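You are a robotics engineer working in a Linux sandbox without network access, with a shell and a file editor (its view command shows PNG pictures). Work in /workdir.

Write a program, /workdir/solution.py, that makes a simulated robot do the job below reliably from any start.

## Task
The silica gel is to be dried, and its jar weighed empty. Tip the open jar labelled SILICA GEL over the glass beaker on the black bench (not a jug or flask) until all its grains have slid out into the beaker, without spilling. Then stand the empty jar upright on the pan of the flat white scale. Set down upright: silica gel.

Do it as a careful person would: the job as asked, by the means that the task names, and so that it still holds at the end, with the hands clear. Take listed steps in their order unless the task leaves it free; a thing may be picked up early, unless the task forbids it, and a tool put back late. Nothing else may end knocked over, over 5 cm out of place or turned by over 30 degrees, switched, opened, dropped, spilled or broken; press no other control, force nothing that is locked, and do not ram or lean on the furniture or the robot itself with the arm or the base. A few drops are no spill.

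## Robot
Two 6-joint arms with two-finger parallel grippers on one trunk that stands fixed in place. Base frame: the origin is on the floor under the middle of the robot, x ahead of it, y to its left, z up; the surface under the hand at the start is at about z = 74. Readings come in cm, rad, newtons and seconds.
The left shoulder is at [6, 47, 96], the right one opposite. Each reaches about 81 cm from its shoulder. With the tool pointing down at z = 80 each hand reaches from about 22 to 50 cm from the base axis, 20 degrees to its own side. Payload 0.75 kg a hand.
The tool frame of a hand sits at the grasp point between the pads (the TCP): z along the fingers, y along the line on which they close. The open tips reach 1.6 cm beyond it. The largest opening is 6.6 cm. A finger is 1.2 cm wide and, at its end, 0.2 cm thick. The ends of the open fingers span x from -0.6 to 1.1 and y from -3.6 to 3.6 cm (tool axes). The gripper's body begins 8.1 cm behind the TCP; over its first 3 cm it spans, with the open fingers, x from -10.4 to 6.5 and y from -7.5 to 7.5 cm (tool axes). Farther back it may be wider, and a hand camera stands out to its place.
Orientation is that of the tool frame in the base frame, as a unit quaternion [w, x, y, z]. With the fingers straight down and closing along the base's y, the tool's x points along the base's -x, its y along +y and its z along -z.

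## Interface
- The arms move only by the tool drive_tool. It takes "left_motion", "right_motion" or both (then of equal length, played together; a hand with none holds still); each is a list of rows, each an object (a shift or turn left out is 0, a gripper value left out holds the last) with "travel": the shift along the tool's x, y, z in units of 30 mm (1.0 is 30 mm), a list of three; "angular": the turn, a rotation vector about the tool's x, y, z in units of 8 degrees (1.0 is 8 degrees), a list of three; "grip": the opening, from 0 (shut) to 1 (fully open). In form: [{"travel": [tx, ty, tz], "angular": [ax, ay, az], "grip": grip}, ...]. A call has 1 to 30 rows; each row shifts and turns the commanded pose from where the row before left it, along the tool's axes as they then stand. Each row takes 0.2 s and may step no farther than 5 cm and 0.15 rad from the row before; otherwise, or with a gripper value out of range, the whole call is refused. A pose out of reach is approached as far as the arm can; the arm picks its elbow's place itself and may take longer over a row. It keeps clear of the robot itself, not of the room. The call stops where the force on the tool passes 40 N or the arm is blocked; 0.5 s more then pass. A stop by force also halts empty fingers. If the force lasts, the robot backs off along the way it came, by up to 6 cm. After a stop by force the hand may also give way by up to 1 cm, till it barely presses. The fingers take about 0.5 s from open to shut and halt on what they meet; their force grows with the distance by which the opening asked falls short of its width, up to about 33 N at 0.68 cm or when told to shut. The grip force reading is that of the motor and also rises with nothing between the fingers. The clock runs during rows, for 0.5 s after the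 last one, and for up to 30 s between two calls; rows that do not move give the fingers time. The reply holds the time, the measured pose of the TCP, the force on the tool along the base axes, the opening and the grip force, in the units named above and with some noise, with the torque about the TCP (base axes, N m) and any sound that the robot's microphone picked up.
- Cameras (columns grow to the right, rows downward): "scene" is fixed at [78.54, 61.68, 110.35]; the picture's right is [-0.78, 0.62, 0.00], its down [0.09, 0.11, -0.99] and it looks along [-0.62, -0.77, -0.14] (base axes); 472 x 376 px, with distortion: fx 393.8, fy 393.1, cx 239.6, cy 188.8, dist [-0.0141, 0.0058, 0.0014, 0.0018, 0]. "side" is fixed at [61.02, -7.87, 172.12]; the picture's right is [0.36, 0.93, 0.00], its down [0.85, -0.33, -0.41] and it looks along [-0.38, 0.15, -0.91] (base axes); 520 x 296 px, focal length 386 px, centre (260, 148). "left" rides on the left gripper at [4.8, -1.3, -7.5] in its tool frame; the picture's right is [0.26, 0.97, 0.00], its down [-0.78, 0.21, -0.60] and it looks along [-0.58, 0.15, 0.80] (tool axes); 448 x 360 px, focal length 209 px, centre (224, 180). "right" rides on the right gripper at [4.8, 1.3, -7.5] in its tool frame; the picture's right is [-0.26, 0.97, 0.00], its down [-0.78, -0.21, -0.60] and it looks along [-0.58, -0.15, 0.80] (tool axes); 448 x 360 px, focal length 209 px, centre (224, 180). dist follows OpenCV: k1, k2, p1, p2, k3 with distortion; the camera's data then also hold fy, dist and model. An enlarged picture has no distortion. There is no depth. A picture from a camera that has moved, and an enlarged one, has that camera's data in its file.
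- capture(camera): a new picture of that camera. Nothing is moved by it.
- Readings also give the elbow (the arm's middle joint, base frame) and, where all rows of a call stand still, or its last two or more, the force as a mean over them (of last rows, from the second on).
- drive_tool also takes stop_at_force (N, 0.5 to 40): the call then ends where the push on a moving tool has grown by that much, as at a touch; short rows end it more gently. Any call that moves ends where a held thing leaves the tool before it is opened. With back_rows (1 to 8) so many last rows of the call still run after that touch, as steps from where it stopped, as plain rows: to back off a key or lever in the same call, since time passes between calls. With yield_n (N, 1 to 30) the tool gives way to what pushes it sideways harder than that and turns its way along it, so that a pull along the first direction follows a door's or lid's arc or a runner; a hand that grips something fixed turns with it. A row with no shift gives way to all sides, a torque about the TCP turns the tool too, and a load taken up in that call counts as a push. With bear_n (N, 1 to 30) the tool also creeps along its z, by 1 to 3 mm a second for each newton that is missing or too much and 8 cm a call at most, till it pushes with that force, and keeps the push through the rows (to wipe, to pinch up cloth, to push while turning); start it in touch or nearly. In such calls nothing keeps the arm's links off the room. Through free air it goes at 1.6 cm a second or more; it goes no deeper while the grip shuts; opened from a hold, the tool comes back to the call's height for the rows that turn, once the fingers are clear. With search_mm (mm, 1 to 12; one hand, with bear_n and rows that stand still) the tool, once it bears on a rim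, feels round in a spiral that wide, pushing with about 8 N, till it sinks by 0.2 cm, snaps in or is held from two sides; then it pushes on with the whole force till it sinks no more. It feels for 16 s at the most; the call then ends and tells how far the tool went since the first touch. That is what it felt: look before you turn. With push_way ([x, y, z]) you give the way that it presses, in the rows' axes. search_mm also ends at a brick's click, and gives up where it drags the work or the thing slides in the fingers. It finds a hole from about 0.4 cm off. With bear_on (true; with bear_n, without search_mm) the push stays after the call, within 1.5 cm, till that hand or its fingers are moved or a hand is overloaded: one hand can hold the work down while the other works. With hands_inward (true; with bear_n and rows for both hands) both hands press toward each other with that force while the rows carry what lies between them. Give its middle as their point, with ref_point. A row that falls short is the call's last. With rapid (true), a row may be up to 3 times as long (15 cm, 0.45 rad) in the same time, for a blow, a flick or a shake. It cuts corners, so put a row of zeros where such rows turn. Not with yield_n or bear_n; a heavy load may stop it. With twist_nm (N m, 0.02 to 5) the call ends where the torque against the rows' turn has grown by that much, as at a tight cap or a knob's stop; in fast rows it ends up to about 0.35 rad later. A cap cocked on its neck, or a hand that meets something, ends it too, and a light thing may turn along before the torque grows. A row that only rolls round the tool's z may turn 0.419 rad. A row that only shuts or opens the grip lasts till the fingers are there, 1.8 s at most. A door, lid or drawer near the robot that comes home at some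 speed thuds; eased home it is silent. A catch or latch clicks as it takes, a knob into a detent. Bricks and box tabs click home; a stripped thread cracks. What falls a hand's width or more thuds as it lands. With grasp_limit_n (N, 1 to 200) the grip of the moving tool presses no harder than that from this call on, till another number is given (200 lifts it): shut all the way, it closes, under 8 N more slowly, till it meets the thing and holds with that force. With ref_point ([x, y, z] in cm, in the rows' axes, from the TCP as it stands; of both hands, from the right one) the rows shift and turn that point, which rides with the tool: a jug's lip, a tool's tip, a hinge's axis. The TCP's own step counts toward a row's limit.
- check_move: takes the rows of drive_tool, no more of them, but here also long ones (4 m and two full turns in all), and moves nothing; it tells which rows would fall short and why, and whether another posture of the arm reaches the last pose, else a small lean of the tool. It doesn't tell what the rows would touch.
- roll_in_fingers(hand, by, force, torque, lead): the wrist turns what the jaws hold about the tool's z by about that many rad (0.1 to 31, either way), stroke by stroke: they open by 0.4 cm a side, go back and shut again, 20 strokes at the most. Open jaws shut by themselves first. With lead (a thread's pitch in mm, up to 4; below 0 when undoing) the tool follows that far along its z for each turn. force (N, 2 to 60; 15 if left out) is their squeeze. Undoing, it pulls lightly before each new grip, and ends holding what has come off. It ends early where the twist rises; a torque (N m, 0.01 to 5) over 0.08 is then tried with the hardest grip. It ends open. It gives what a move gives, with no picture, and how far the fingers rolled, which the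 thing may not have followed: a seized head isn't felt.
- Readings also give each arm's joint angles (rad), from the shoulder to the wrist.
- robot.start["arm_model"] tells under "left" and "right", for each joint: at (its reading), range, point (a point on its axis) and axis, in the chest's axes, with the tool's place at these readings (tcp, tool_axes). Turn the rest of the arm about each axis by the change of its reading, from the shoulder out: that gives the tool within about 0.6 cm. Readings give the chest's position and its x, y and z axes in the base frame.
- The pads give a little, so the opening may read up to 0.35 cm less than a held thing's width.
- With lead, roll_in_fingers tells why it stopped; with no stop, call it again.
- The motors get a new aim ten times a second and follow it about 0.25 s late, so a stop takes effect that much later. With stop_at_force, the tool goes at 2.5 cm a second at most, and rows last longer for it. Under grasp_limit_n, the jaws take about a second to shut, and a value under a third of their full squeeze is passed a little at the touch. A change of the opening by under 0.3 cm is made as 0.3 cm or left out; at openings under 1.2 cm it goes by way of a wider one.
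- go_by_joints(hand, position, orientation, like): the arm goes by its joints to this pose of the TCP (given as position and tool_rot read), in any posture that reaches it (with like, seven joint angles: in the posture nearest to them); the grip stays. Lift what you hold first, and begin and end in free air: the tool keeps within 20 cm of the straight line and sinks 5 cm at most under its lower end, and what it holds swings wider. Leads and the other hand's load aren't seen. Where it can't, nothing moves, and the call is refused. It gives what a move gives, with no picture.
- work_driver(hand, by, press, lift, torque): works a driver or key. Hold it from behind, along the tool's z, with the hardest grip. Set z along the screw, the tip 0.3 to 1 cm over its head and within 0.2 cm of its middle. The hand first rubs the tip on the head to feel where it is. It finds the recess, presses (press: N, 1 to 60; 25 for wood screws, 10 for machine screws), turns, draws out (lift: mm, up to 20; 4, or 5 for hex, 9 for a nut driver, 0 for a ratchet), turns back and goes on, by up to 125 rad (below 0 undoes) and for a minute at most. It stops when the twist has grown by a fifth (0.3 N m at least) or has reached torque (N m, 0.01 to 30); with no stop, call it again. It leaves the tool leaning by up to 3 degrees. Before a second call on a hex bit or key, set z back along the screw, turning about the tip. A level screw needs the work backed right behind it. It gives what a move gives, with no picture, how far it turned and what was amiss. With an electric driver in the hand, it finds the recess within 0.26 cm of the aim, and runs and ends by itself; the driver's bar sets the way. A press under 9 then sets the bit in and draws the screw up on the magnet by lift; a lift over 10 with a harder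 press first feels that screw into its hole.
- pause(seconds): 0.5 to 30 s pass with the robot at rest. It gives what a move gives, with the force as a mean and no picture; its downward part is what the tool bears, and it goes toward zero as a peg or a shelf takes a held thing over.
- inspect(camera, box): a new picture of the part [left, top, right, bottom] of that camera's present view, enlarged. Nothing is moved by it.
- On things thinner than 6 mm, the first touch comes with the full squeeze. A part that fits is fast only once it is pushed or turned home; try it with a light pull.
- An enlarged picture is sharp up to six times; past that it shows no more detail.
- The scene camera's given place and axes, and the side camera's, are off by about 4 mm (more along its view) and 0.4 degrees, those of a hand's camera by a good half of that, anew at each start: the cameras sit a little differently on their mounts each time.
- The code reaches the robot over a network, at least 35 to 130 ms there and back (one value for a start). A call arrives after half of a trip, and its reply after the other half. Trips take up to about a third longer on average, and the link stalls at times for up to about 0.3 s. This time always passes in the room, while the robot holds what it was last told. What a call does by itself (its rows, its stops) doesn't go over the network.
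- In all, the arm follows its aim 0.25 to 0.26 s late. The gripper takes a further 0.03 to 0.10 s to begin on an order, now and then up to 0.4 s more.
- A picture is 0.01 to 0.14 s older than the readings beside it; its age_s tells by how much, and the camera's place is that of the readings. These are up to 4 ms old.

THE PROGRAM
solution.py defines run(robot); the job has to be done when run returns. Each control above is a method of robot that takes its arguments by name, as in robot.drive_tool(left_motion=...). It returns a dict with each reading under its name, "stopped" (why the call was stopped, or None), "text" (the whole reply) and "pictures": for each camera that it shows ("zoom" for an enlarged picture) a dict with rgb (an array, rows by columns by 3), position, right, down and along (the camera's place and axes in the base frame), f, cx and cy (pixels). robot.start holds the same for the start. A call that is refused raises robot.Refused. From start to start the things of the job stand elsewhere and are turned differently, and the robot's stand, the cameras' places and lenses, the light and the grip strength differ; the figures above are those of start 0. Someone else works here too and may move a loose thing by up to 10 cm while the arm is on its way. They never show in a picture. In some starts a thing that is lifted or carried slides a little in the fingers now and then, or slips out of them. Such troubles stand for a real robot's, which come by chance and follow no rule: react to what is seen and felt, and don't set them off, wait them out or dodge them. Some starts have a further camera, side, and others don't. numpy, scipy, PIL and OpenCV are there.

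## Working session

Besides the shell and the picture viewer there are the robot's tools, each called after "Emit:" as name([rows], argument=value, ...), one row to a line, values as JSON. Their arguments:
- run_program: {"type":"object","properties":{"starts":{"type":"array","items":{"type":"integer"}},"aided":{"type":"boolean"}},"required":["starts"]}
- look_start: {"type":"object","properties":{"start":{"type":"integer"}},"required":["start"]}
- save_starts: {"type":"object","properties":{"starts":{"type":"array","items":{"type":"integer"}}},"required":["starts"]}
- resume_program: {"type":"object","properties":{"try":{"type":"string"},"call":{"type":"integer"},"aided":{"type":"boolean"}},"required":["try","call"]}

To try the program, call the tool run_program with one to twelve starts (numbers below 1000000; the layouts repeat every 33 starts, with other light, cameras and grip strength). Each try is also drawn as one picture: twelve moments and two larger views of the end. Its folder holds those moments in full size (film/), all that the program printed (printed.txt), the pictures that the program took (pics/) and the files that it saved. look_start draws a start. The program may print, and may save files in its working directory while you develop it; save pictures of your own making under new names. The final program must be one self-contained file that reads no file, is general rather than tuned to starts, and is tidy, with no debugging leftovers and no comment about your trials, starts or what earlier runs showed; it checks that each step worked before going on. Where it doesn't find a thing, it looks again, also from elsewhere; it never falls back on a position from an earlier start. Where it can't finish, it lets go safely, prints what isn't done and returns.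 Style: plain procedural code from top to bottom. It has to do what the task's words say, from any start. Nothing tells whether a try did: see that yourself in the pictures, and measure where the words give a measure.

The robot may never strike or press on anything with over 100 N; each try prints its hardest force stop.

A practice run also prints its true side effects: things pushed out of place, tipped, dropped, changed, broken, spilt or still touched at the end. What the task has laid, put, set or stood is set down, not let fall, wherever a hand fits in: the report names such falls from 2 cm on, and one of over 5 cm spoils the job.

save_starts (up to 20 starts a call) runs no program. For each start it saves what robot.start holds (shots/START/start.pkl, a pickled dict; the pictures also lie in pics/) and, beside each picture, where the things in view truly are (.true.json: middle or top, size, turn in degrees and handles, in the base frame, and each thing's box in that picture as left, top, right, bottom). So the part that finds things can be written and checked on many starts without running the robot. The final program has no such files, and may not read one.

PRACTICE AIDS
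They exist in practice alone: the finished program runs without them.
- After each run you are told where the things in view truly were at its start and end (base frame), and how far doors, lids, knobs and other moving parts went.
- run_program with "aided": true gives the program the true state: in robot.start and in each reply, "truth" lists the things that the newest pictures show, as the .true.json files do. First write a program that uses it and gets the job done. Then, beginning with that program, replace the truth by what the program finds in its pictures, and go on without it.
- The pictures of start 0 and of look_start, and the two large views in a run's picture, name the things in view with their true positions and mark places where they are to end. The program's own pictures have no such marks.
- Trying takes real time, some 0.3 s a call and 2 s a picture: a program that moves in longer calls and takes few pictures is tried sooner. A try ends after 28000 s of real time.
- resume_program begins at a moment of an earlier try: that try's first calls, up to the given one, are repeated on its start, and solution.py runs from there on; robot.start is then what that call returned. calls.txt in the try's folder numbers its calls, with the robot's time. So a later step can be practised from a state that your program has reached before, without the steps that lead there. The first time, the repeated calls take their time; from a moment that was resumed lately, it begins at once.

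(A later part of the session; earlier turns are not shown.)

```bash
cd /workdir; cat src/g_job*
```

```text
# ---------------------------------------------------------------- planning

def foot_at_grip(pitch):
    """Where the jar's foot is in tool axes after a grip at this pitch."""
    return GRIP_HEIGHT * np.array([np.cos(pitch), 0, np.sin(pitch)])


def foot_in_hand(world):
    ring, axis, _ = in_hand(world)
    return ring - RING_HEIGHT * axis


def foot_place(world):
    ring, axis = expected(world, "held")
    return ring - RING_HEIGHT * axis


def on_the_way(arm, way, back, up):
    """The posture with the jar's foot, real or to be, that far behind and above the way's end.

    The way to a fallen jar ends at its middle, and comes from the side of its mouth.
    """
    if way["thing"] == "fallen":
        return readings_for(arm, way["place"] + up * UP + back * way["axis"], way["axes"], 1)
    yaw = heading_to(arm["hand"], way["place"]) + way["swerve"]
    target = way["place"] + up * UP - back * np.array([np.cos(yaw), np.sin(yaw), 0])
    return posture(arm, target, way["pitch"] + way["lean"], 0, way["swerve"], way["foot"])


def best_way(world, arm, place, pitch, foot, placing=False):
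    """The way to a jar standing at this place that keeps the hand clearest of everything, or None.

    For placing, the jar may lean a little, and the arm needs reach to spare to press it down.
    """
    best = None
    for lean in LEANS if placing else [0.0]:
        for swerve in (0, -15, 15, -25, 25, -35, -45, -55, -65, -80):
            way = {"thing": "jar", "place": place, "pitch": pitch, "foot": foot, "lean": lean,
                   "swerve": SIDE[arm["hand"]] * rad(swerve)}
            path = [on_the_way(arm, way, *point) for point in WAY_IN]
            if any(joints is None for joints in path) or (placing and on_the_way(arm, way, -0.5, -2.5) is None):
                continue
            room = min(hand_clearance(world, arm, joints) for joints in path)
            way["merit"] = min(room, 1.7) - 0.003 * abs(swerve) - 6 * abs(lean)
            if room > 0.5 and (best is None or way["merit"] > best["merit"]):
                best = way
    return best


def way_to_pan(world, arm, pitch, foot):
    """The way to a place on the pan, as near to its middle as the arm allows, or None."""
    middle = above(pan_middle(world), SCALE_HEIGHT)
    for short in (0.0, 1.2, 2.4):
        place = middle + short * unit((SHOULDER[arm["hand"]] - middle) * [1, 1, 0])
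        way = best_way(world, arm, place, pitch, foot, placing=True)
        if way and way["merit"] > 0.2 * (2.4 - short):
            return way
    return None


def full_roll(arm):
    return min(rad(167), JOINT_HIGH[5] - 0.02 + arm["offset"][5])


def pour_posture(world, arm, ring, axis, part, lift=0.0):
    """The posture at this part (0 to 1) of the turn from upright to fully tipped, or None, and the jar's tilt in it.

    The lowest point of the mouth stays just short of the beaker's middle and close over the rim. Where the hand
    needs more room, it is higher or, once the jar is steep, right over the middle.
    """
    pitch = np.arctan2(-axis[2], -axis[0])
    last = np.clip(np.pi - POUR_TILT - pitch - rad(2), rad(-8), rad(10))
    pitch, roll = pitch + (last - pitch) * part ** 2, SIDE[arm["hand"]] * full_roll(arm) * part
    beaker = place_of(world, "beaker")
    axes = tool_axes(heading_to(arm["hand"], beaker), pitch, roll)
    upright = axes @ axis
    ahead = unit(upright * [1, 1, 0] + 0.05 * SIDE[arm["hand"]] * axes[:, 1] * [1, 1, 0] * (part < 0.3))
    tilt = tilt_of(upright)
    lip = ring + (JAR_HEIGHT - RING_HEIGHT) * axis + MOUTH_RADIUS * (ahead * upright[2] - UP * np.sin(tilt)) @ axes
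    height = RIM_HEIGHT + np.interp(tilt, rad([0, 50, 90, 105, 118]), [13, 10, 4.2, 3.2, 2.0]) + lift
    for higher, farther in POUR_LEEWAY:
        short = 1.2 - farther * np.interp(tilt, rad([115, 135]), [0, 1])
        joints = posture(arm, beaker + (height + higher) * UP - short * ahead, pitch, roll, 0, lip)
        if joints is None or hand_clearance(world, arm, joints) > 0.7:
            return joints, tilt
    return None, tilt

def pour_ease(world, arm, ring, axis):
    """0 if this arm can't pour with this grip, else up to 1, and less where its elbow is nearly straight."""
    steps = [pour_posture(world, arm, ring, axis, part) for part in (0, 0.3, 0.6, 0.8, 1)]
    if any(joints is None for joints, _ in steps) or steps[-1][1] < POUR_TILT - rad(8):
        return 0.0
    return np.interp(min(joints[2] for joints, _ in steps), [0.45, 1.0], [0.3, 1.0])


def ease_after_grip(world, arm, pitch):
    foot = foot_at_grip(pitch)
    return pour_ease(world, arm, foot - RING_HEIGHT * unit(foot), -unit(foot))


def choose_grip(world, place):
    """The hand and the way to take the jar at this place, best such that it can do all that is left, or None."""
    best = None
    for arm in world["arms"].values():
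        for pitch in GRIP_PITCHES:
            way = best_way(world, arm, place, pitch, foot_at_grip(pitch))
            if way is None:
                continue
            places = way_to_pan(world, arm, pitch, way["foot"]) is not None
            ease = float(places) if world["empty"] else ease_after_grip(world, arm, pitch)
            way.update(arm=arm, useful=ease > 0)
            way["merit"] += 1.2 * way["useful"] + 2.2 * ease + 0.6 * places + 0.3 * arm["practised"] - 1.5 * pitch
            if best is None or way["merit"] > best["merit"]:
                best = way
    return best


def way_to_fallen(world):
    """The hand and the way to take the fallen jar from above and turn it upright without tipping it, or None."""
    place, axis = place_of(world, "fallen"), expected(world, "fallen")[1]
    best = None
    for arm, pitch, roll in product(world["arms"].values(), rad([20, 26, 33]), rad([0, 10, -10])):
        axes = turned(roll * axis) @ tool_axes(np.arctan2(-axis[1], -axis[0]), np.pi / 2 - pitch, np.pi)
        way = {"thing": "fallen", "arm": arm, "place": place, "axis": axis, "axes": axes,
               "upright": posture(arm, place + 6 * axis + 18 * UP, pitch)}
        path = [on_the_way(arm, way, *point) for point in WAY_IN]
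        if any(joints is None for joints in path + [way["upright"]]) or abs(np.diff(path, axis=0)).max() > 1:
            continue
        turn = list(np.linspace(path[0], way["upright"], 10))
        room = min(hand_clearance(world, arm, joints) for joints in path + turn)
        steepest = max(tilt_of(pose(arm, joints)[1] @ (axis @ axes)) for joints in turn)
        spare = min(0.2, (path - JOINT_LOW).min(), (JOINT_HIGH - path).min())
        way["merit"] = min(room, 1.2) + 5 * spare + 0.3 * arm["practised"] - 2 * abs(pitch - GRIP_PITCHES[0])
        if room > 0.4 and steepest < rad(100) and (best is None or way["merit"] > best["merit"]):
            best = way
    return best


def way_to_bench(world, arm):
    """The way to a free place where the jar can be gripped well, or None: where it came from, or else near."""
    places = sorted((above((x, y), 0) for x in range(36, 53, 4) for y in range(-10, 23, 4)),
                    key=lambda place: np.linalg.norm(place - pose(arm)[0]))
    best = (-np.inf, None)
    for place in [above(world["state"][SLOT["jar"]], 0)] + places:
        if clearance(world, circle(place + 1.7 * UP, JAR_RADIUS + 1.5, count=16)) < 1.5:
            continue
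        way = best_way(world, arm, place, in_hand(world)[2], foot_in_hand(world), placing=True)
        grip = way and choose_grip(world, place)
        if grip and grip["merit"] + way["merit"] > best[0]:
            best = (grip["merit"] + way["merit"], way)
        if best[0] > 5.2:
            break
    return best[1]


# ---------------------------------------------------------------- the steps of the job

def view_from(world, arm, place, height, back, pitch, roll):
    """Take a hand to where its camera looks down on a place."""
    toward = unit((above(place, 0) - SHOULDER[arm["hand"]]) * [1, 1, 0])
    for more in (0, 5, 10, 15):
        joints = posture(arm, above(place, height) - (back + more) * toward, pitch, roll)
        if joints is not None:
            return swing(world, arm, joints)
    return False


def survey(world):
    """Find jar, beaker and scale, from further places if one of them doesn't show. Gives "jar" for a jar that
    stands, "fallen" for one that lies, and None if something is missing."""
    cameras = world["cameras"]
    for turn in range(1 + len(PATCHES)):
        for arm in world["arms"].values():
            park(world, arm)
        if turn:
            arm = world["arms"]["right" if PATCHES[turn - 1][1] < 0 else "left"]
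            view_from(world, arm, PATCHES[turn - 1], 36, 16, rad(22), SIDE[arm["hand"]] * rad(160))
        thing = "jar" if locate(world, "jar", cameras) else "fallen" if locate_fallen(world, cameras) else None
        if thing and locate(world, "beaker", cameras) and map_bench(world, cameras):
            return thing
    return None


def follow(world, arm, way, points):
    """Glide through those of these points of a way that are in reach."""
    return glide(world, arm, [on_the_way(arm, way, *point) for point in points], 1.2)


def still_held(world, arm):
    """Whether the jar is in the fingers. If it isn't, the hand gets clear of it."""
    if world["holder"] and arm["gap"] < 3.5:
        print("The jar has slipped out of the fingers.")
        loosen(world, "jar", expected(world, "held")[0][:2])
        world["holder"] = None
        rise(world, arm)
        set_grip(world, arm, 1)
    return world["holder"] is not None


def held_well(world, arm):
    """Measure how the jar sits in the hand. Tells whether the fingers are on its straight part, near its widest."""
    if not still_held(world, arm) or not measure_hold(world):
        return False
    ring, axis, _ = in_hand(world)
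    return arm["gap"] > 5.2 and 1.9 < ring @ axis < 6.0 and np.linalg.norm(ring - (ring @ axis) * axis) < 2.0


def reach_in(world, arm, way):
    """Bring the open fingers round the jar. Backs out if it or the beaker has moved, or the hand meets something."""
    thing, planned = way["thing"], way["place"]
    if not swing(world, arm, on_the_way(arm, way, *WAY_IN[0])):
        return False
    for k in range(1, len(WAY_IN)):
        joints = on_the_way(arm, way, *WAY_IN[k])
        fine = joints is not None and settle(world, arm, joints, 1.5 if k < 3 else 0.8) < 0.8
        note('way in', WAY_IN[k], fine, joints is not None and pose(arm)[0] - pose(arm, joints)[0], arm['joints'], DEV['reply'][arm['hand'] + '_force'])  # dev
        if fine and k < 3:
            fine = (observe(world, thing, world["cameras"]) > 0
                    and np.linalg.norm(place_of(world, thing) - planned) < MOVED
                    and beaker_stays(world, others(world, arm), "pick"))
        if not fine:
            follow(world, arm, way, WAY_IN[k - 1::-1])
            return False
        way["place"] = place_of(world, thing)
    return True


def look_closely(world, arm, thing):
    """Put the other hand away and look at the jar from near. Tells whether it and the beaker are there."""
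    cameras = world["cameras"]
    for other in world["arms"].values():
        if other is not arm:
            park(world, other)
    # Close views from two postures show how the joints are off, before the hand goes near anything.
    if not arm["practised"]:
        view_from(world, arm, place_of(world, "beaker"), 25, 7, rad(22), SIDE[arm["hand"]] * rad(160))
        observe(world, thing, cameras)
        observe(world, "beaker", cameras)
        arm["practised"] = True
    view_from(world, arm, place_of(world, thing), 21, 11, rad(55), 0)
    seen = locate(world, thing, cameras) if thing == "jar" else locate_fallen(world, cameras)
    return seen and beaker_stays(world, cameras, "pick")


def take(world, arm, way):
    """Grip the jar by this way and lift it. Tells whether it is held well."""
    if not reach_in(world, arm, way):
        return False
    set_grip(world, arm, 0)
    note('gap', arm['gap'], DEV['truth'].get('silica gel jar'))  # dev
    if not 5.2 < arm["gap"] < 6.25:
        set_grip(world, arm, 1)
        follow(world, arm, way, WAY_IN[-2::-1])
        return False
    (place, axes), (ring, axis) = pose(arm), expected(world, way["thing"])
    ring, axis = (ring - place) @ axes, axis @ axes
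    world["holder"] = arm
    world["found"] -= {"jar", "fallen"}
    loosen(world, "held", [ring[0], 0, ring[2], np.arctan2(-axis[2], -axis[0]), 0])
    fake(world, 'lift', arm, way)  # dev
    lifted = follow(world, arm, way, [(0, 3), (0, 9), WAY_IN[0]])
    if fake(world, 'unchecked'): return True  # dev
    return held_well(world, arm) and lifted


def pick(world, arm):
    """Take the standing jar from the side. Tells whether it is held well; one that sits badly is put back."""
    fake(world, 'view')  # dev
    way = look_closely(world, arm, "jar") and choose_grip(world, place_of(world, "jar"))
    fake(world, 'reach')  # dev
    if way: note('grip', way['arm']['hand'], np.degrees([way['pitch'], way['swerve']]), way['merit'], way['useful'], 'offsets', np.degrees(arm['offset']))  # dev
    if not way or way["arm"] is not arm:
        return False
    world["way back"] = way
    if take(world, arm, way):
        if fake(world, 'topple', arm, way): return False  # dev
        return True
    if world["holder"]:
        print("The jar sits badly in the fingers and is put back.")
        way_back = best_way(world, arm, way["place"], in_hand(world)[2], foot_in_hand(world), placing=True)
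        set_down(world, arm, way_back or way)
    return False


def pick_fallen(world, arm):
    """Take the fallen jar from above and turn it upright. Tells whether it is then held well."""
    way = look_closely(world, arm, "fallen") and way_to_fallen(world)
    if way: note('fallen grip', way['arm']['hand'], way['place'], way['axis'], way['axis'] @ way['axes'], way['merit'], DEV['truth'].get('silica gel jar'))  # dev
    if not way or way["arm"] is not arm:
        return False
    take(world, arm, way)
    return world["holder"] is not None and glide(world, arm, [way["upright"]], 1.2, 0.1) and held_well(world, arm)


def tip_to(world, arm, tilt, turn, lift=0.0):
    """Turn the jar about its lip to this tilt, or as near to it as the wrist goes. Tells whether it got there."""
    ring, axis, _ = in_hand(world)
    parts = np.linspace(0, 1, 21)
    first = np.clip((arm["joints"][5] + arm["offset"][5]) / full_roll(arm), 0, 1)
    tilts = np.maximum.accumulate([pour_posture(world, arm, ring, axis, part)[1] for part in parts])
    last = np.interp(tilt, tilts, parts)
    path = [pour_posture(world, arm, ring, axis, part, lift)[0]
            for part in np.linspace(first, last, 4 + int(10 * abs(last - first)))]
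    through = glide(world, arm, path, 1.2, turn)
    ok = [q for q in path if q is not None]  # dev
    if ok: note('tip', np.degrees(tilt), last, through, len(path) - len(ok), pose(arm)[0] - pose(arm, ok[-1])[0], arm['joints'], 'room', min(hand_clearance(world, arm, q) for q in ok)); report(world, 'held', '-')  # dev
    return still_held(world, arm) and through


def hover(world, arm):
    """Hold the jar upright, high over the beaker. Gives that posture, or None."""
    fake(world, 'hover')  # dev
    for _ in range(3):
        joints = pour_posture(world, arm, *in_hand(world)[:2], 0, 2.5)[0]
        if joints is None or not pour_ease(world, arm, *in_hand(world)[:2]):
            return None
        arrived = swing(world, arm, joints)
        if not held_well(world, arm):
            return None
        if arrived and beaker_stays(world, world["cameras"], "hover"):
            return joints
        glide(world, arm, [joints - [0.25, 0.12, 0, 0, 0, 0]])
        if not (held_well(world, arm) and locate(world, "beaker", world["cameras"])):
            return None
    return None


def pour(world, arm):
    """Tip the jar over the beaker. Tells whether it was held steeply enough for all grains to slide out."""
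    fake(world, 'pour')  # dev
    # No grain leaves a jar that is about level, so the aim is checked there.
    for tilt, turn in ((92, 0.1), (110, 0.035)):
        if not (tip_to(world, arm, rad(tilt), turn) and held_well(world, arm)
                and beaker_stays(world, world["cameras"], "pour") and pour_ease(world, arm, *in_hand(world)[:2])):
            return False
    if not tip_to(world, arm, rad(130), 0.035):
        return False
    measure_hold(world)
    keep(look(world, 'scene', expected(world, 'beaker')[0] + UP, 9), 'pour')  # dev
    if not tip_to(world, arm, np.pi, 0.035):
        return False
    steepest = tilt_of(expected(world, "held")[1])
    for tilt in (steepest - rad(6), np.pi) * 2:
        if not tip_to(world, arm, tilt, 0.1):
            return False
    read(world, world["robot"].pause(seconds=1.5))
    keep(look(world, 'scene', expected(world, 'beaker')[0] + UP, 9), 'pour')  # dev
    return steepest > rad(145)


def grains_show(world, arm):
    """Whether the hand's camera sees grains at the foot of the upright jar."""
    foot, axis, aside = foot_place(world), expected(world, "held")[1], pose(arm)[1][:, 1]
    first = look(world, arm["hand"], foot + 0.7 * axis, 4.0, axis)
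    if first is None:
        return False
    glide(world, arm, [arm["joints"] - [0.12, 0, 0, 0, 0, 0]])
    second = zoom(world, arm["hand"], first["box"], foot)
    for shot in (first, second): keep(shot, 'empty' if world['pours'] else 'full', middle=foot + RING_HEIGHT * axis, axis=axis, aside=aside)  # dev
    note('grain area', grain_area([first, second], foot, axis, aside))  # dev
    return grain_area([first, second], foot, axis, aside) > 0.5


def empty_jar(world, arm):
    """Pour until no grains show in the jar, as long as grip and reach allow. The jar ends upright."""
    for _ in range(4):
        upright = hover(world, arm)
        if upright is None:
            return
        tipped = pour(world, arm)
        world["pours"] += tipped
        for _ in range(3):
            if not still_held(world, arm):
                break
            if tip_to(world, arm, 0.0, 0.12, 2.5) and glide(world, arm, [upright], 1.2, 0.12):
                break
        sits_well = held_well(world, arm)
        world["empty"] = tipped and world["holder"] is not None and not grains_show(world, arm)
        if world["empty"] or world["pours"] >= MOST_POURS or not sits_well:
            return


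def let_go(world, arm, way):
    """Open the fingers round the standing jar and leave by the way in."""
    place, axes = pose(arm)
    way = dict(way, place=place + axes @ way["foot"])
    loosen(world, "jar", foot_place(world)[:2])
    follow(world, arm, way, [(0, -0.1)])
    set_grip(world, arm, 1)
    note('open', pose(arm)[0] - place, DEV['truth'].get('silica gel jar'))  # dev
    world["holder"] = None
    world["found"].add("jar")
    follow(world, arm, way, WAY_IN[-2::-1])
    note('left', DEV['truth'].get('silica gel jar'))  # dev


def set_down(world, arm, way):
    """Lower the jar till it stands, and let go. Where that can't be done, it is lifted again."""
    floor, measured, stops = way["place"][2], False, 0
    for step, up in enumerate(np.arange(min(9.0, foot_place(world)[2] - floor + 1.5), -3.1, -0.75)):
        way = dict(way, pitch=in_hand(world)[2], foot=foot_in_hand(world))
        joints, last = on_the_way(arm, way, 0, up), on_the_way(arm, way, 0, 0)
        if joints is None and measured and foot_place(world)[2] < floor + 0.5:
            let_go(world, arm, way)
            return
        if joints is None or last is None or hand_clearance(world, arm, last) < 0.2:
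            break
        through = glide(world, arm, [joints], 0.5 if step else 1.2, learn=up > 6.5)
        if not still_held(world, arm):
            return
        # The soft arm stays behind its command once the jar bears on something.
        short, stops = (pose(arm)[0] - pose(arm, joints)[0])[2], stops + (not through)
        touches = short > 0.7 or not through
        bears = (short > 1.8 or (short > 1.0 and arm["upthrust"] > 20)) if through else stops > 1
        note('down', up, pose(arm)[0] - pose(arm, joints)[0], DEV['reply'][arm['hand'] + '_force'], DEV['truth'].get('silica gel jar', {}).get('foot_top_z'), DEV['truth'].get('silica gel jar', {}).get('tilt'))  # dev
        if (touches or step % 4 == 0) and foot_place(world)[2] > floor + 0.9:
            measured = measure_hold(world)
        height = foot_place(world)[2] - floor
        if (touches and height < 0.9) or (bears and (height < 2.7 or not measured)):
            let_go(world, arm, way)
            return
        if bears:
            break
    follow(world, arm, way, [(0, 9), WAY_IN[0]])


def put_away(world, arm):
    """Stand the emptied jar on the pan; where it isn't empty or this grip won't do, stand it on the bench."""
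    fake(world, 'away')  # dev
    for attempt in range(5):
        safe_height = BENCH + (13 if held_well(world, arm) else 17)
        for _ in range(2):
            if still_held(world, arm) and foot_place(world)[2] < safe_height:
                rise(world, arm)
        if not still_held(world, arm):
            return
        way = way_to_pan(world, arm, in_hand(world)[2], foot_in_hand(world)) if world["empty"] and attempt < 4 else None
        way = way or way_to_bench(world, arm)
        note('goal', way)  # dev
        if way is None:
            return
        scale, pan = world["scale"], pan_middle(world)
        arrived = swing(world, arm, on_the_way(arm, way, *WAY_IN[0]))
        if not still_held(world, arm):
            return
        locate_scale(world, others(world, arm))
        scale_stays = np.linalg.norm(pan_middle(world) - pan) < 2.0
        if arrived and beaker_stays(world, others(world, arm), "put away") and scale_stays:
            world["scale"] = scale
            set_down(world, arm, way)


def on_pan(world):
    return "jar" in world["found"] and np.linalg.norm(place_of(world, "jar")[:2] - pan_middle(world)) < 3.6


def do_job(world):
    """Work in rounds, each of which starts from what is seen. Gives what stood in the way, or None when done."""
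    doubt = None
    for _ in range(MOST_ROUNDS):
        if world["holder"] is None:
            thing = survey(world)
            if thing is None:
                return "jar, beaker and scale were not all found"
            if world["empty"] and on_pan(world):
                return doubt
            grip = choose_grip(world, place_of(world, "jar")) if thing == "jar" else way_to_fallen(world)
            if grip is None:
                return "no hand gets at the jar"
            arms = world["arms"].values()
            if not world["empty"] and not any(ease_after_grip(world, arm, GRIP_PITCHES[0]) for arm in arms):
                return "no hand can pour over the beaker"
            held = pick(world, grip["arm"]) if thing == "jar" else pick_fallen(world, grip["arm"])
            if held and not world["empty"]:
                empty_jar(world, grip["arm"])
        if not world["empty"] and world["pours"] >= MOST_POURS:
            world["empty"] = True
            doubt = "something still shows in the jar, though it was fully tipped %d times" % MOST_POURS
        if world["holder"]:
            put_away(world, world["holder"])
    return "the jar was handled too often"


def run(robot):
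    world = make_world(robot)
    try:
        obstacle = do_job(world)
    except robot.Refused as why:
        obstacle = "a call was refused (%s)" % why
    arm = world["holder"]
    way = arm and (way_to_bench(world, arm) or world["way back"])
    if way:
        swing(world, arm, on_the_way(arm, way, *WAY_IN[0]))
        set_down(world, arm, way)
    note('offsets', np.degrees(world['state'][:12]))  # dev
    if 'scale' in world: keep(look(world, 'scene', expected(world, 'beaker')[0] - 4 * UP, 9), 'end'); keep(look(world, world['cameras'][0], expected(world, 'beaker')[0] - 4 * UP, 12), 'end'); keep(look(world, 'right', place_of(world, 'jar') + 2 * UP, 7), 'end'); keep(look(world, world['cameras'][0], above(world['scale'][0], 2), 12), 'end')  # dev
    if obstacle is None:
        print("Done: the gel is poured and the jar stands on the scale.")
    else:
        print("Not done, as %s. The gel is %spoured; the jar is %son the scale."
              % (obstacle, "" if world["pours"] else "not ", "" if world["empty"] and on_pan(world) else "not "))
```

```bash
cd /workdir; cat src/a_head.py src/b_motion.py
```

```text
"""Pour the silica gel from its jar into the beaker, then stand the jar on the scale.

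Lengths are in cm and angles in rad, in the base frame unless a name says otherwise.
"""
from itertools import product

import cv2
import numpy as np
from scipy.ndimage import distance_transform_edt, map_coordinates
from scipy.optimize import least_squares
from scipy.spatial.transform import Rotation
from scipy.special import ndtr

rad = np.radians
UP = np.array([0.0, 0.0, 1.0])
ZERO = np.zeros(3)

# The things. The jar is known by the blue ring on its neck, the beaker by its rim.
BENCH = 74.0
JAR_RADIUS, JAR_HEIGHT, MOUTH_RADIUS = 3.0, 9.3, 2.25
RING_RADIUS, RING_HEIGHT = 2.39, 7.7
RIM_RADIUS, RIM_HEIGHT = 3.45, 9.5
SCALE_LENGTH, SCALE_WIDTH, SCALE_HEIGHT, PAN_SHIFT = 22.0, 17.0, 1.8, 1.8
CLUTTER_HEIGHT = 4.5
GRIP_HEIGHT = 4.4

# Where the hands can work: patches that are searched for jar and beaker, and a map of the bench.
PATCHES, PATCH_RADIUS = [(48, 11), (48, -10), (48, 32)], 16.0
SCALE_FARTHEST = 52.0
MAP_STEP = 0.5
MAP = np.mgrid[10:70:MAP_STEP, -50:50:MAP_STEP]

# The robot.
HANDS = ("left", "right")
SIDE = {"left": -1, "right": 1}
SHOULDER = {"left": np.array([6.0, 47.0, 96.0]), "right": np.array([6.0, -47.0, 96.0])}
UPPER_ARM, FOREARM, HAND_LENGTH, ELBOW_KINK = np.hypot(30, 6), 30.0, 19.97, np.arctan2(30, 6)
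TOOL_IN_WRIST = np.array([[0.0, 0, 1], [0, 1, 0], [-1, 0, 0]])
JOINT_LOW = np.array([-3.0, -1.75, 0.45, -2.95, -1.75, -3.02])
JOINT_HIGH = np.array([3.0, 1.19, 3.0, 2.95, 2.1, 3.02])
JOINT_SAG = rad([0, 1.15, 0.27, 0, 0.25, 0])
JOINT_FRICTION = rad([0.25, 0.9, 0.5, 0, 0.45, 0.5])
PLATFORM_EDGE, PLATFORM_TOP = 18.0, 83.3
# Boxes round the fingers, rail, cameras and wrist: x from, x to, half width, z from, z to (tool axes).
HAND_BOXES = [(-0.8, 1.2, 4.0, -1.5, 1.7), (-2.2, 2.2, 6.0, -8.0, -4.0), (-3.3, 2.4, 7.5, -11.2, -8.0),
              (3.5, 6.6, 2.6, -9.5, -8.0), (-11.0, -3.0, 2.5, -14.0, -8.1), (-3.5, 3.0, 3.2, -24.0, -11.0)]
HAND_POINTS = np.array([(x, y, z) for x0, x1, w, z0, z1 in HAND_BOXES for x in np.linspace(x0, x1, 3)
                        for y in np.linspace(-w, w, 5) for z in np.linspace(z0, z1, 2 + int((z1 - z0) / 4))])
CUBE = np.array([(x, y, z) for x in (-1, 1) for y in (-1, 1) for z in (-1, 1)])

# What is estimated from the pictures: joint offsets, camera errors, where jar and beaker stand, how the jar
# sits in the hand (its ring in tool axes, its pitch and its lean toward a finger), and how it lies if it has
# fallen over (its middle and the heading of its mouth).
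SLOT = {"left": slice(0, 6), "right": slice(6, 12), "left camera": slice(12, 18), "right camera": slice(18, 24),
        "scene camera": slice(24, 30), "side camera": slice(30, 36), "jar": slice(36, 38), "beaker": slice(38, 40),
        "held": slice(40, 45), "fallen": slice(45, 48)}
FIRST_SPREAD = np.r_[np.tile(rad([2.5, 2.5, 2.5, 3, 4, 3]), 2), np.tile([0.22] * 3 + [rad(0.25)] * 3, 2),
                     np.tile([0.4, 0.4, 0.7] + [rad(0.4)] * 3, 2), [3.0] * 4, [1.0, 0.1, 1.0, 0.12, 0.03],
                     [3.0, 3.0, 0.4]]
OFFSET_DRIFT = rad(0.3)
SURPRISE, MOVED = 25.0, 1.5

# The way in to the jar, as distances behind and above the place of the grip. It begins above all things.
WAY_IN = [(6.0, 16.0), (6.0, 10.0), (4.5, 6.5), (3.3, 1.5), (0.0, 0.0)]
GRIP_PITCHES = rad([26, 32, 45])
LEANS = rad([0, 3, -3, 6, -6, 10, 14])
POUR_TILT = rad(155)
POUR_LEEWAY = sorted(product((0, 0.5, 1.0, 1.5, 2.0, 2.5), (0, 0.4, 0.8, 1.2)), key=sum)
MOST_ROUNDS, MOST_POURS = 24, 3


# ---------------------------------------------------------------- geometry

def unit(v):
    return v / np.linalg.norm(v)


def tilt_of(axis):
    return np.arctan2(np.hypot(axis[0], axis[1]), axis[2])

def about(axis, angle):
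    """Rotation matrix about the x, y or z axis (0, 1 or 2)."""
    i, j = (axis + 1) % 3, (axis + 2) % 3
    turn = np.eye(3)
    turn[i, i] = turn[j, j] = np.cos(angle)
    turn[j, i] = np.sin(angle)
    turn[i, j] = -np.sin(angle)
    return turn


def turned(vector):
    return Rotation.from_rotvec(vector).as_matrix()


def circle(middle, radius, axis=UP, count=72):
    first = unit(np.cross(axis, [0.3, 0.5, 0.81]))
    angles = np.linspace(0, 2 * np.pi, count, endpoint=False)
    return middle + radius * (np.outer(np.cos(angles), first) + np.outer(np.sin(angles), np.cross(axis, first)))


def above(place, height):
    return np.array([place[0], place[1], BENCH + height])


def forward(hand, joints):
    """Place and axes of the tool at these six joint angles."""
    side = SIDE[hand]
    base = about(2, side * joints[0])
    fore = base @ about(1, joints[1] + joints[2] - np.pi / 2)
    axes = fore @ about(0, side * joints[3]) @ about(1, joints[4]) @ about(0, side * joints[5]) @ TOOL_IN_WRIST
    elbow = SHOULDER[hand] + UPPER_ARM * (base @ about(1, joints[1] - ELBOW_KINK))[:, 0]
    return elbow + FOREARM * fore[:, 0] + HAND_LENGTH * axes[:, 2], axes


def inverse(hand, place, axes, bent):
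    """Joint angles for a tool pose, or None. The wrist is bent down (1), up (-1) or in the arm's plane (0)."""
    wrist = place - HAND_LENGTH * axes[:, 2] - SHOULDER[hand]
    out, far = np.hypot(wrist[0], wrist[1]), np.linalg.norm(wrist)
    if not 5 < far < UPPER_ARM + FOREARM:
        return None
    heading = np.arctan2(wrist[1], wrist[0])
    rise = np.arctan2(wrist[2], out) + np.arccos((UPPER_ARM ** 2 + far ** 2 - FOREARM ** 2) / (2 * UPPER_ARM * far))
    slope = -np.arctan2(wrist[2] - UPPER_ARM * np.sin(rise), out - UPPER_ARM * np.cos(rise))
    rest = (about(2, heading) @ about(1, slope)).T @ axes @ TOOL_IN_WRIST.T
    twist = np.arctan2(bent * rest[1, 0], -bent * rest[2, 0]) if bent else 0.0
    rest = about(0, -twist) @ rest
    bend = np.arctan2(-rest[2, 0], rest[0, 0])
    rest = about(1, -bend) @ rest
    side, lift = SIDE[hand], ELBOW_KINK - rise
    return np.array([side * heading, lift, slope + np.pi / 2 - lift, side * twist, bend,
                     side * np.arctan2(rest[2, 1], rest[1, 1])])


def heading_to(hand, place):
    return np.arctan2(place[1] - SHOULDER[hand][1], place[0] - SHOULDER[hand][0])


def tool_axes(yaw, pitch, roll):
    """At pitch 0 the fingers lie level; at roll 0 they close level, with the hand's camera below them."""
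    return about(2, yaw) @ about(1, pitch) @ about(0, roll) @ TOOL_IN_WRIST


def readings_for(arm, place, axes, bent):
    """Joint readings for a true pose of the tool, or None if it is out of reach."""
    joints = inverse(arm["hand"], place, axes, bent)
    if joints is None:
        return None
    joints = joints - arm["offset"]
    return joints if np.all((joints > JOINT_LOW) & (joints < JOINT_HIGH)) else None


def posture(arm, target, pitch, roll=0.0, swerve=0.0, point=ZERO):
    """Joint readings that bring a point of the tool to the target, or None if it is out of reach.

    The fingers point away from the shoulder, turned from that by swerve about the vertical.
    """
    place = target
    for _ in range(5):
        axes = tool_axes(heading_to(arm["hand"], place) + swerve, pitch, roll)
        place = target - axes @ point
    return readings_for(arm, place, axes, 0 if swerve == 0 else 1 if pitch > rad(55) else -1)


def pose(arm, joints=None):
    """True pose of the tool, as far as the joints' offsets are known."""
    return forward(arm["hand"], (arm["joints"] if joints is None else joints) + arm["offset"])


# ---------------------------------------------------------------- moving

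def read(world, reply):
    for hand, arm in world["arms"].items():
        joints = np.delete(reply[hand + "_joint angles"], 2)
        world["spread"][SLOT[hand], SLOT[hand]] += np.diag(OFFSET_DRIFT ** 2 * abs(joints - arm.get("joints", joints)))
        arm.update(joints=joints, gap=reply[hand + "_finger_gap"], elbow=np.array(reply[hand + "_elbow"]),
                   upthrust=reply[hand + "_force"][2])
    note('  t', reply['time_s'], reply['stopped'] or '', [l for l in reply['text'].split('\n') if not l.startswith(('left', 'right', 'chest', 'time', 'stops'))], quiet=True, reply=reply)  # dev


def aim_for(arm, joints, before):
    """What to command so that the soft joints come to rest at these readings."""
    arm["way"] = np.where(abs(joints - before) > 0.0012, np.sign(joints - before), arm["way"])
    return joints + np.where(arm["way"] > 0, arm["lag"][0], arm["lag"][1])


def learn_lag(arm, before):
    """A joint that has moved shows its lag; one that sticks shows that its lag is at least as large."""
    lag = arm["aim"] - arm["joints"]
    for j in (0, 1, 2, 4, 5):
        way, known = arm["way"][j], arm["lag"][int(arm["way"][j] < 0)]
        if abs(lag[j]) < 0.08 and ((arm["joints"][j] - before[j]) * way > 0.004 or (lag[j] - known[j]) * way > 0):
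            known[j] = lag[j]


def even_steps(hand, first, last, count):
    """Shift and turn, in tool axes, of each of so many even steps of the joints from one posture to another."""
    poses = [forward(hand, joints) for joints in np.linspace(first, last, count + 1)]
    return [(axes.T @ (end - place), Rotation.from_matrix(axes.T @ end_axes).as_rotvec())
            for (place, axes), (end, end_axes) in zip(poses, poses[1:])]


def glide(world, arm, path, step=1.5, turn=0.08, learn=True):
    """Drive in short rows through the postures of a list that aren't None. Tells whether the arm got through."""
    hand, rows = arm["hand"], []
    before = last = arm["joints"]
    for joints in (joints for joints in path if joints is not None):
        aim, last = aim_for(arm, joints, last), joints
        pace = np.linalg.norm(even_steps(hand, arm["aim"], aim, 8), axis=2) / [step, turn]
        count = 1 + int(max(8 * pace.max(), abs(aim - arm["aim"]).max() / 0.14))
        rows += [{"travel": (shift / 3).tolist(), "angular": (spin / rad(8)).tolist()}
                 for shift, spin in even_steps(hand, arm["aim"], aim, count)]
        arm["aim"] = aim
    for first in range(0, len(rows), 30):
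        reply = world["robot"].drive_tool(**{hand + "_motion": rows[first:first + 30]})
        read(world, reply)
        if reply["stopped"]:
            arm["aim"] = arm["joints"]
            return False
    if learn:
        learn_lag(arm, before)
    return True


def settle(world, arm, joints, step=1.0):
    """Glide to a posture and make up once for what is missing. Gives the distance that remains."""
    for _ in range(2):
        through = glide(world, arm, [joints], step)
        miss = np.linalg.norm(pose(arm)[0] - pose(arm, joints)[0])
        if miss < 0.15 or miss > 1.2 or not through:
            break
    return miss


def swing(world, arm, joints):
    """Go to a posture by the joints, through free air. Tells whether the arm got there."""
    if joints is None:
        return False
    before = arm["joints"]
    aim = aim_for(arm, joints, before)
    place, axes = forward(arm["hand"], aim)
    try:
        reply = world["robot"].go_by_joints(hand=arm["hand"], position=place.tolist(),
                                            like=np.insert(aim, 2, 0).tolist(),
                                            orientation=np.roll(Rotation.from_matrix(axes).as_quat(), 1).tolist())
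    except world["robot"].Refused:
        note('refused')  # dev
        return glide(world, arm, [joints], 2.5, 0.12)
    read(world, reply)
    arm["aim"] = arm["joints"] if reply["stopped"] else aim
    learn_lag(arm, before)
    return not reply["stopped"]


def rise(world, arm):
    """Lift the hand by some centimetres, from the shoulder."""
    glide(world, arm, [arm["joints"] - [0, 0.15, 0, 0, 0, 0]])


def set_grip(world, arm, opening):
    read(world, world["robot"].drive_tool(**{arm["hand"] + "_motion": [{"grip": opening}]}))


def park(world, arm):
    """Put a hand out of the way, where its camera overlooks the bench."""
    side = SIDE[arm["hand"]]
    joints = posture(arm, np.array([33.0, -34.0 * side, BENCH + 36]), rad(68), 0, side * rad(40))
    for _ in range(2):
        if abs(joints - arm["joints"]).max() > 0.2:
            swing(world, arm, joints)
```

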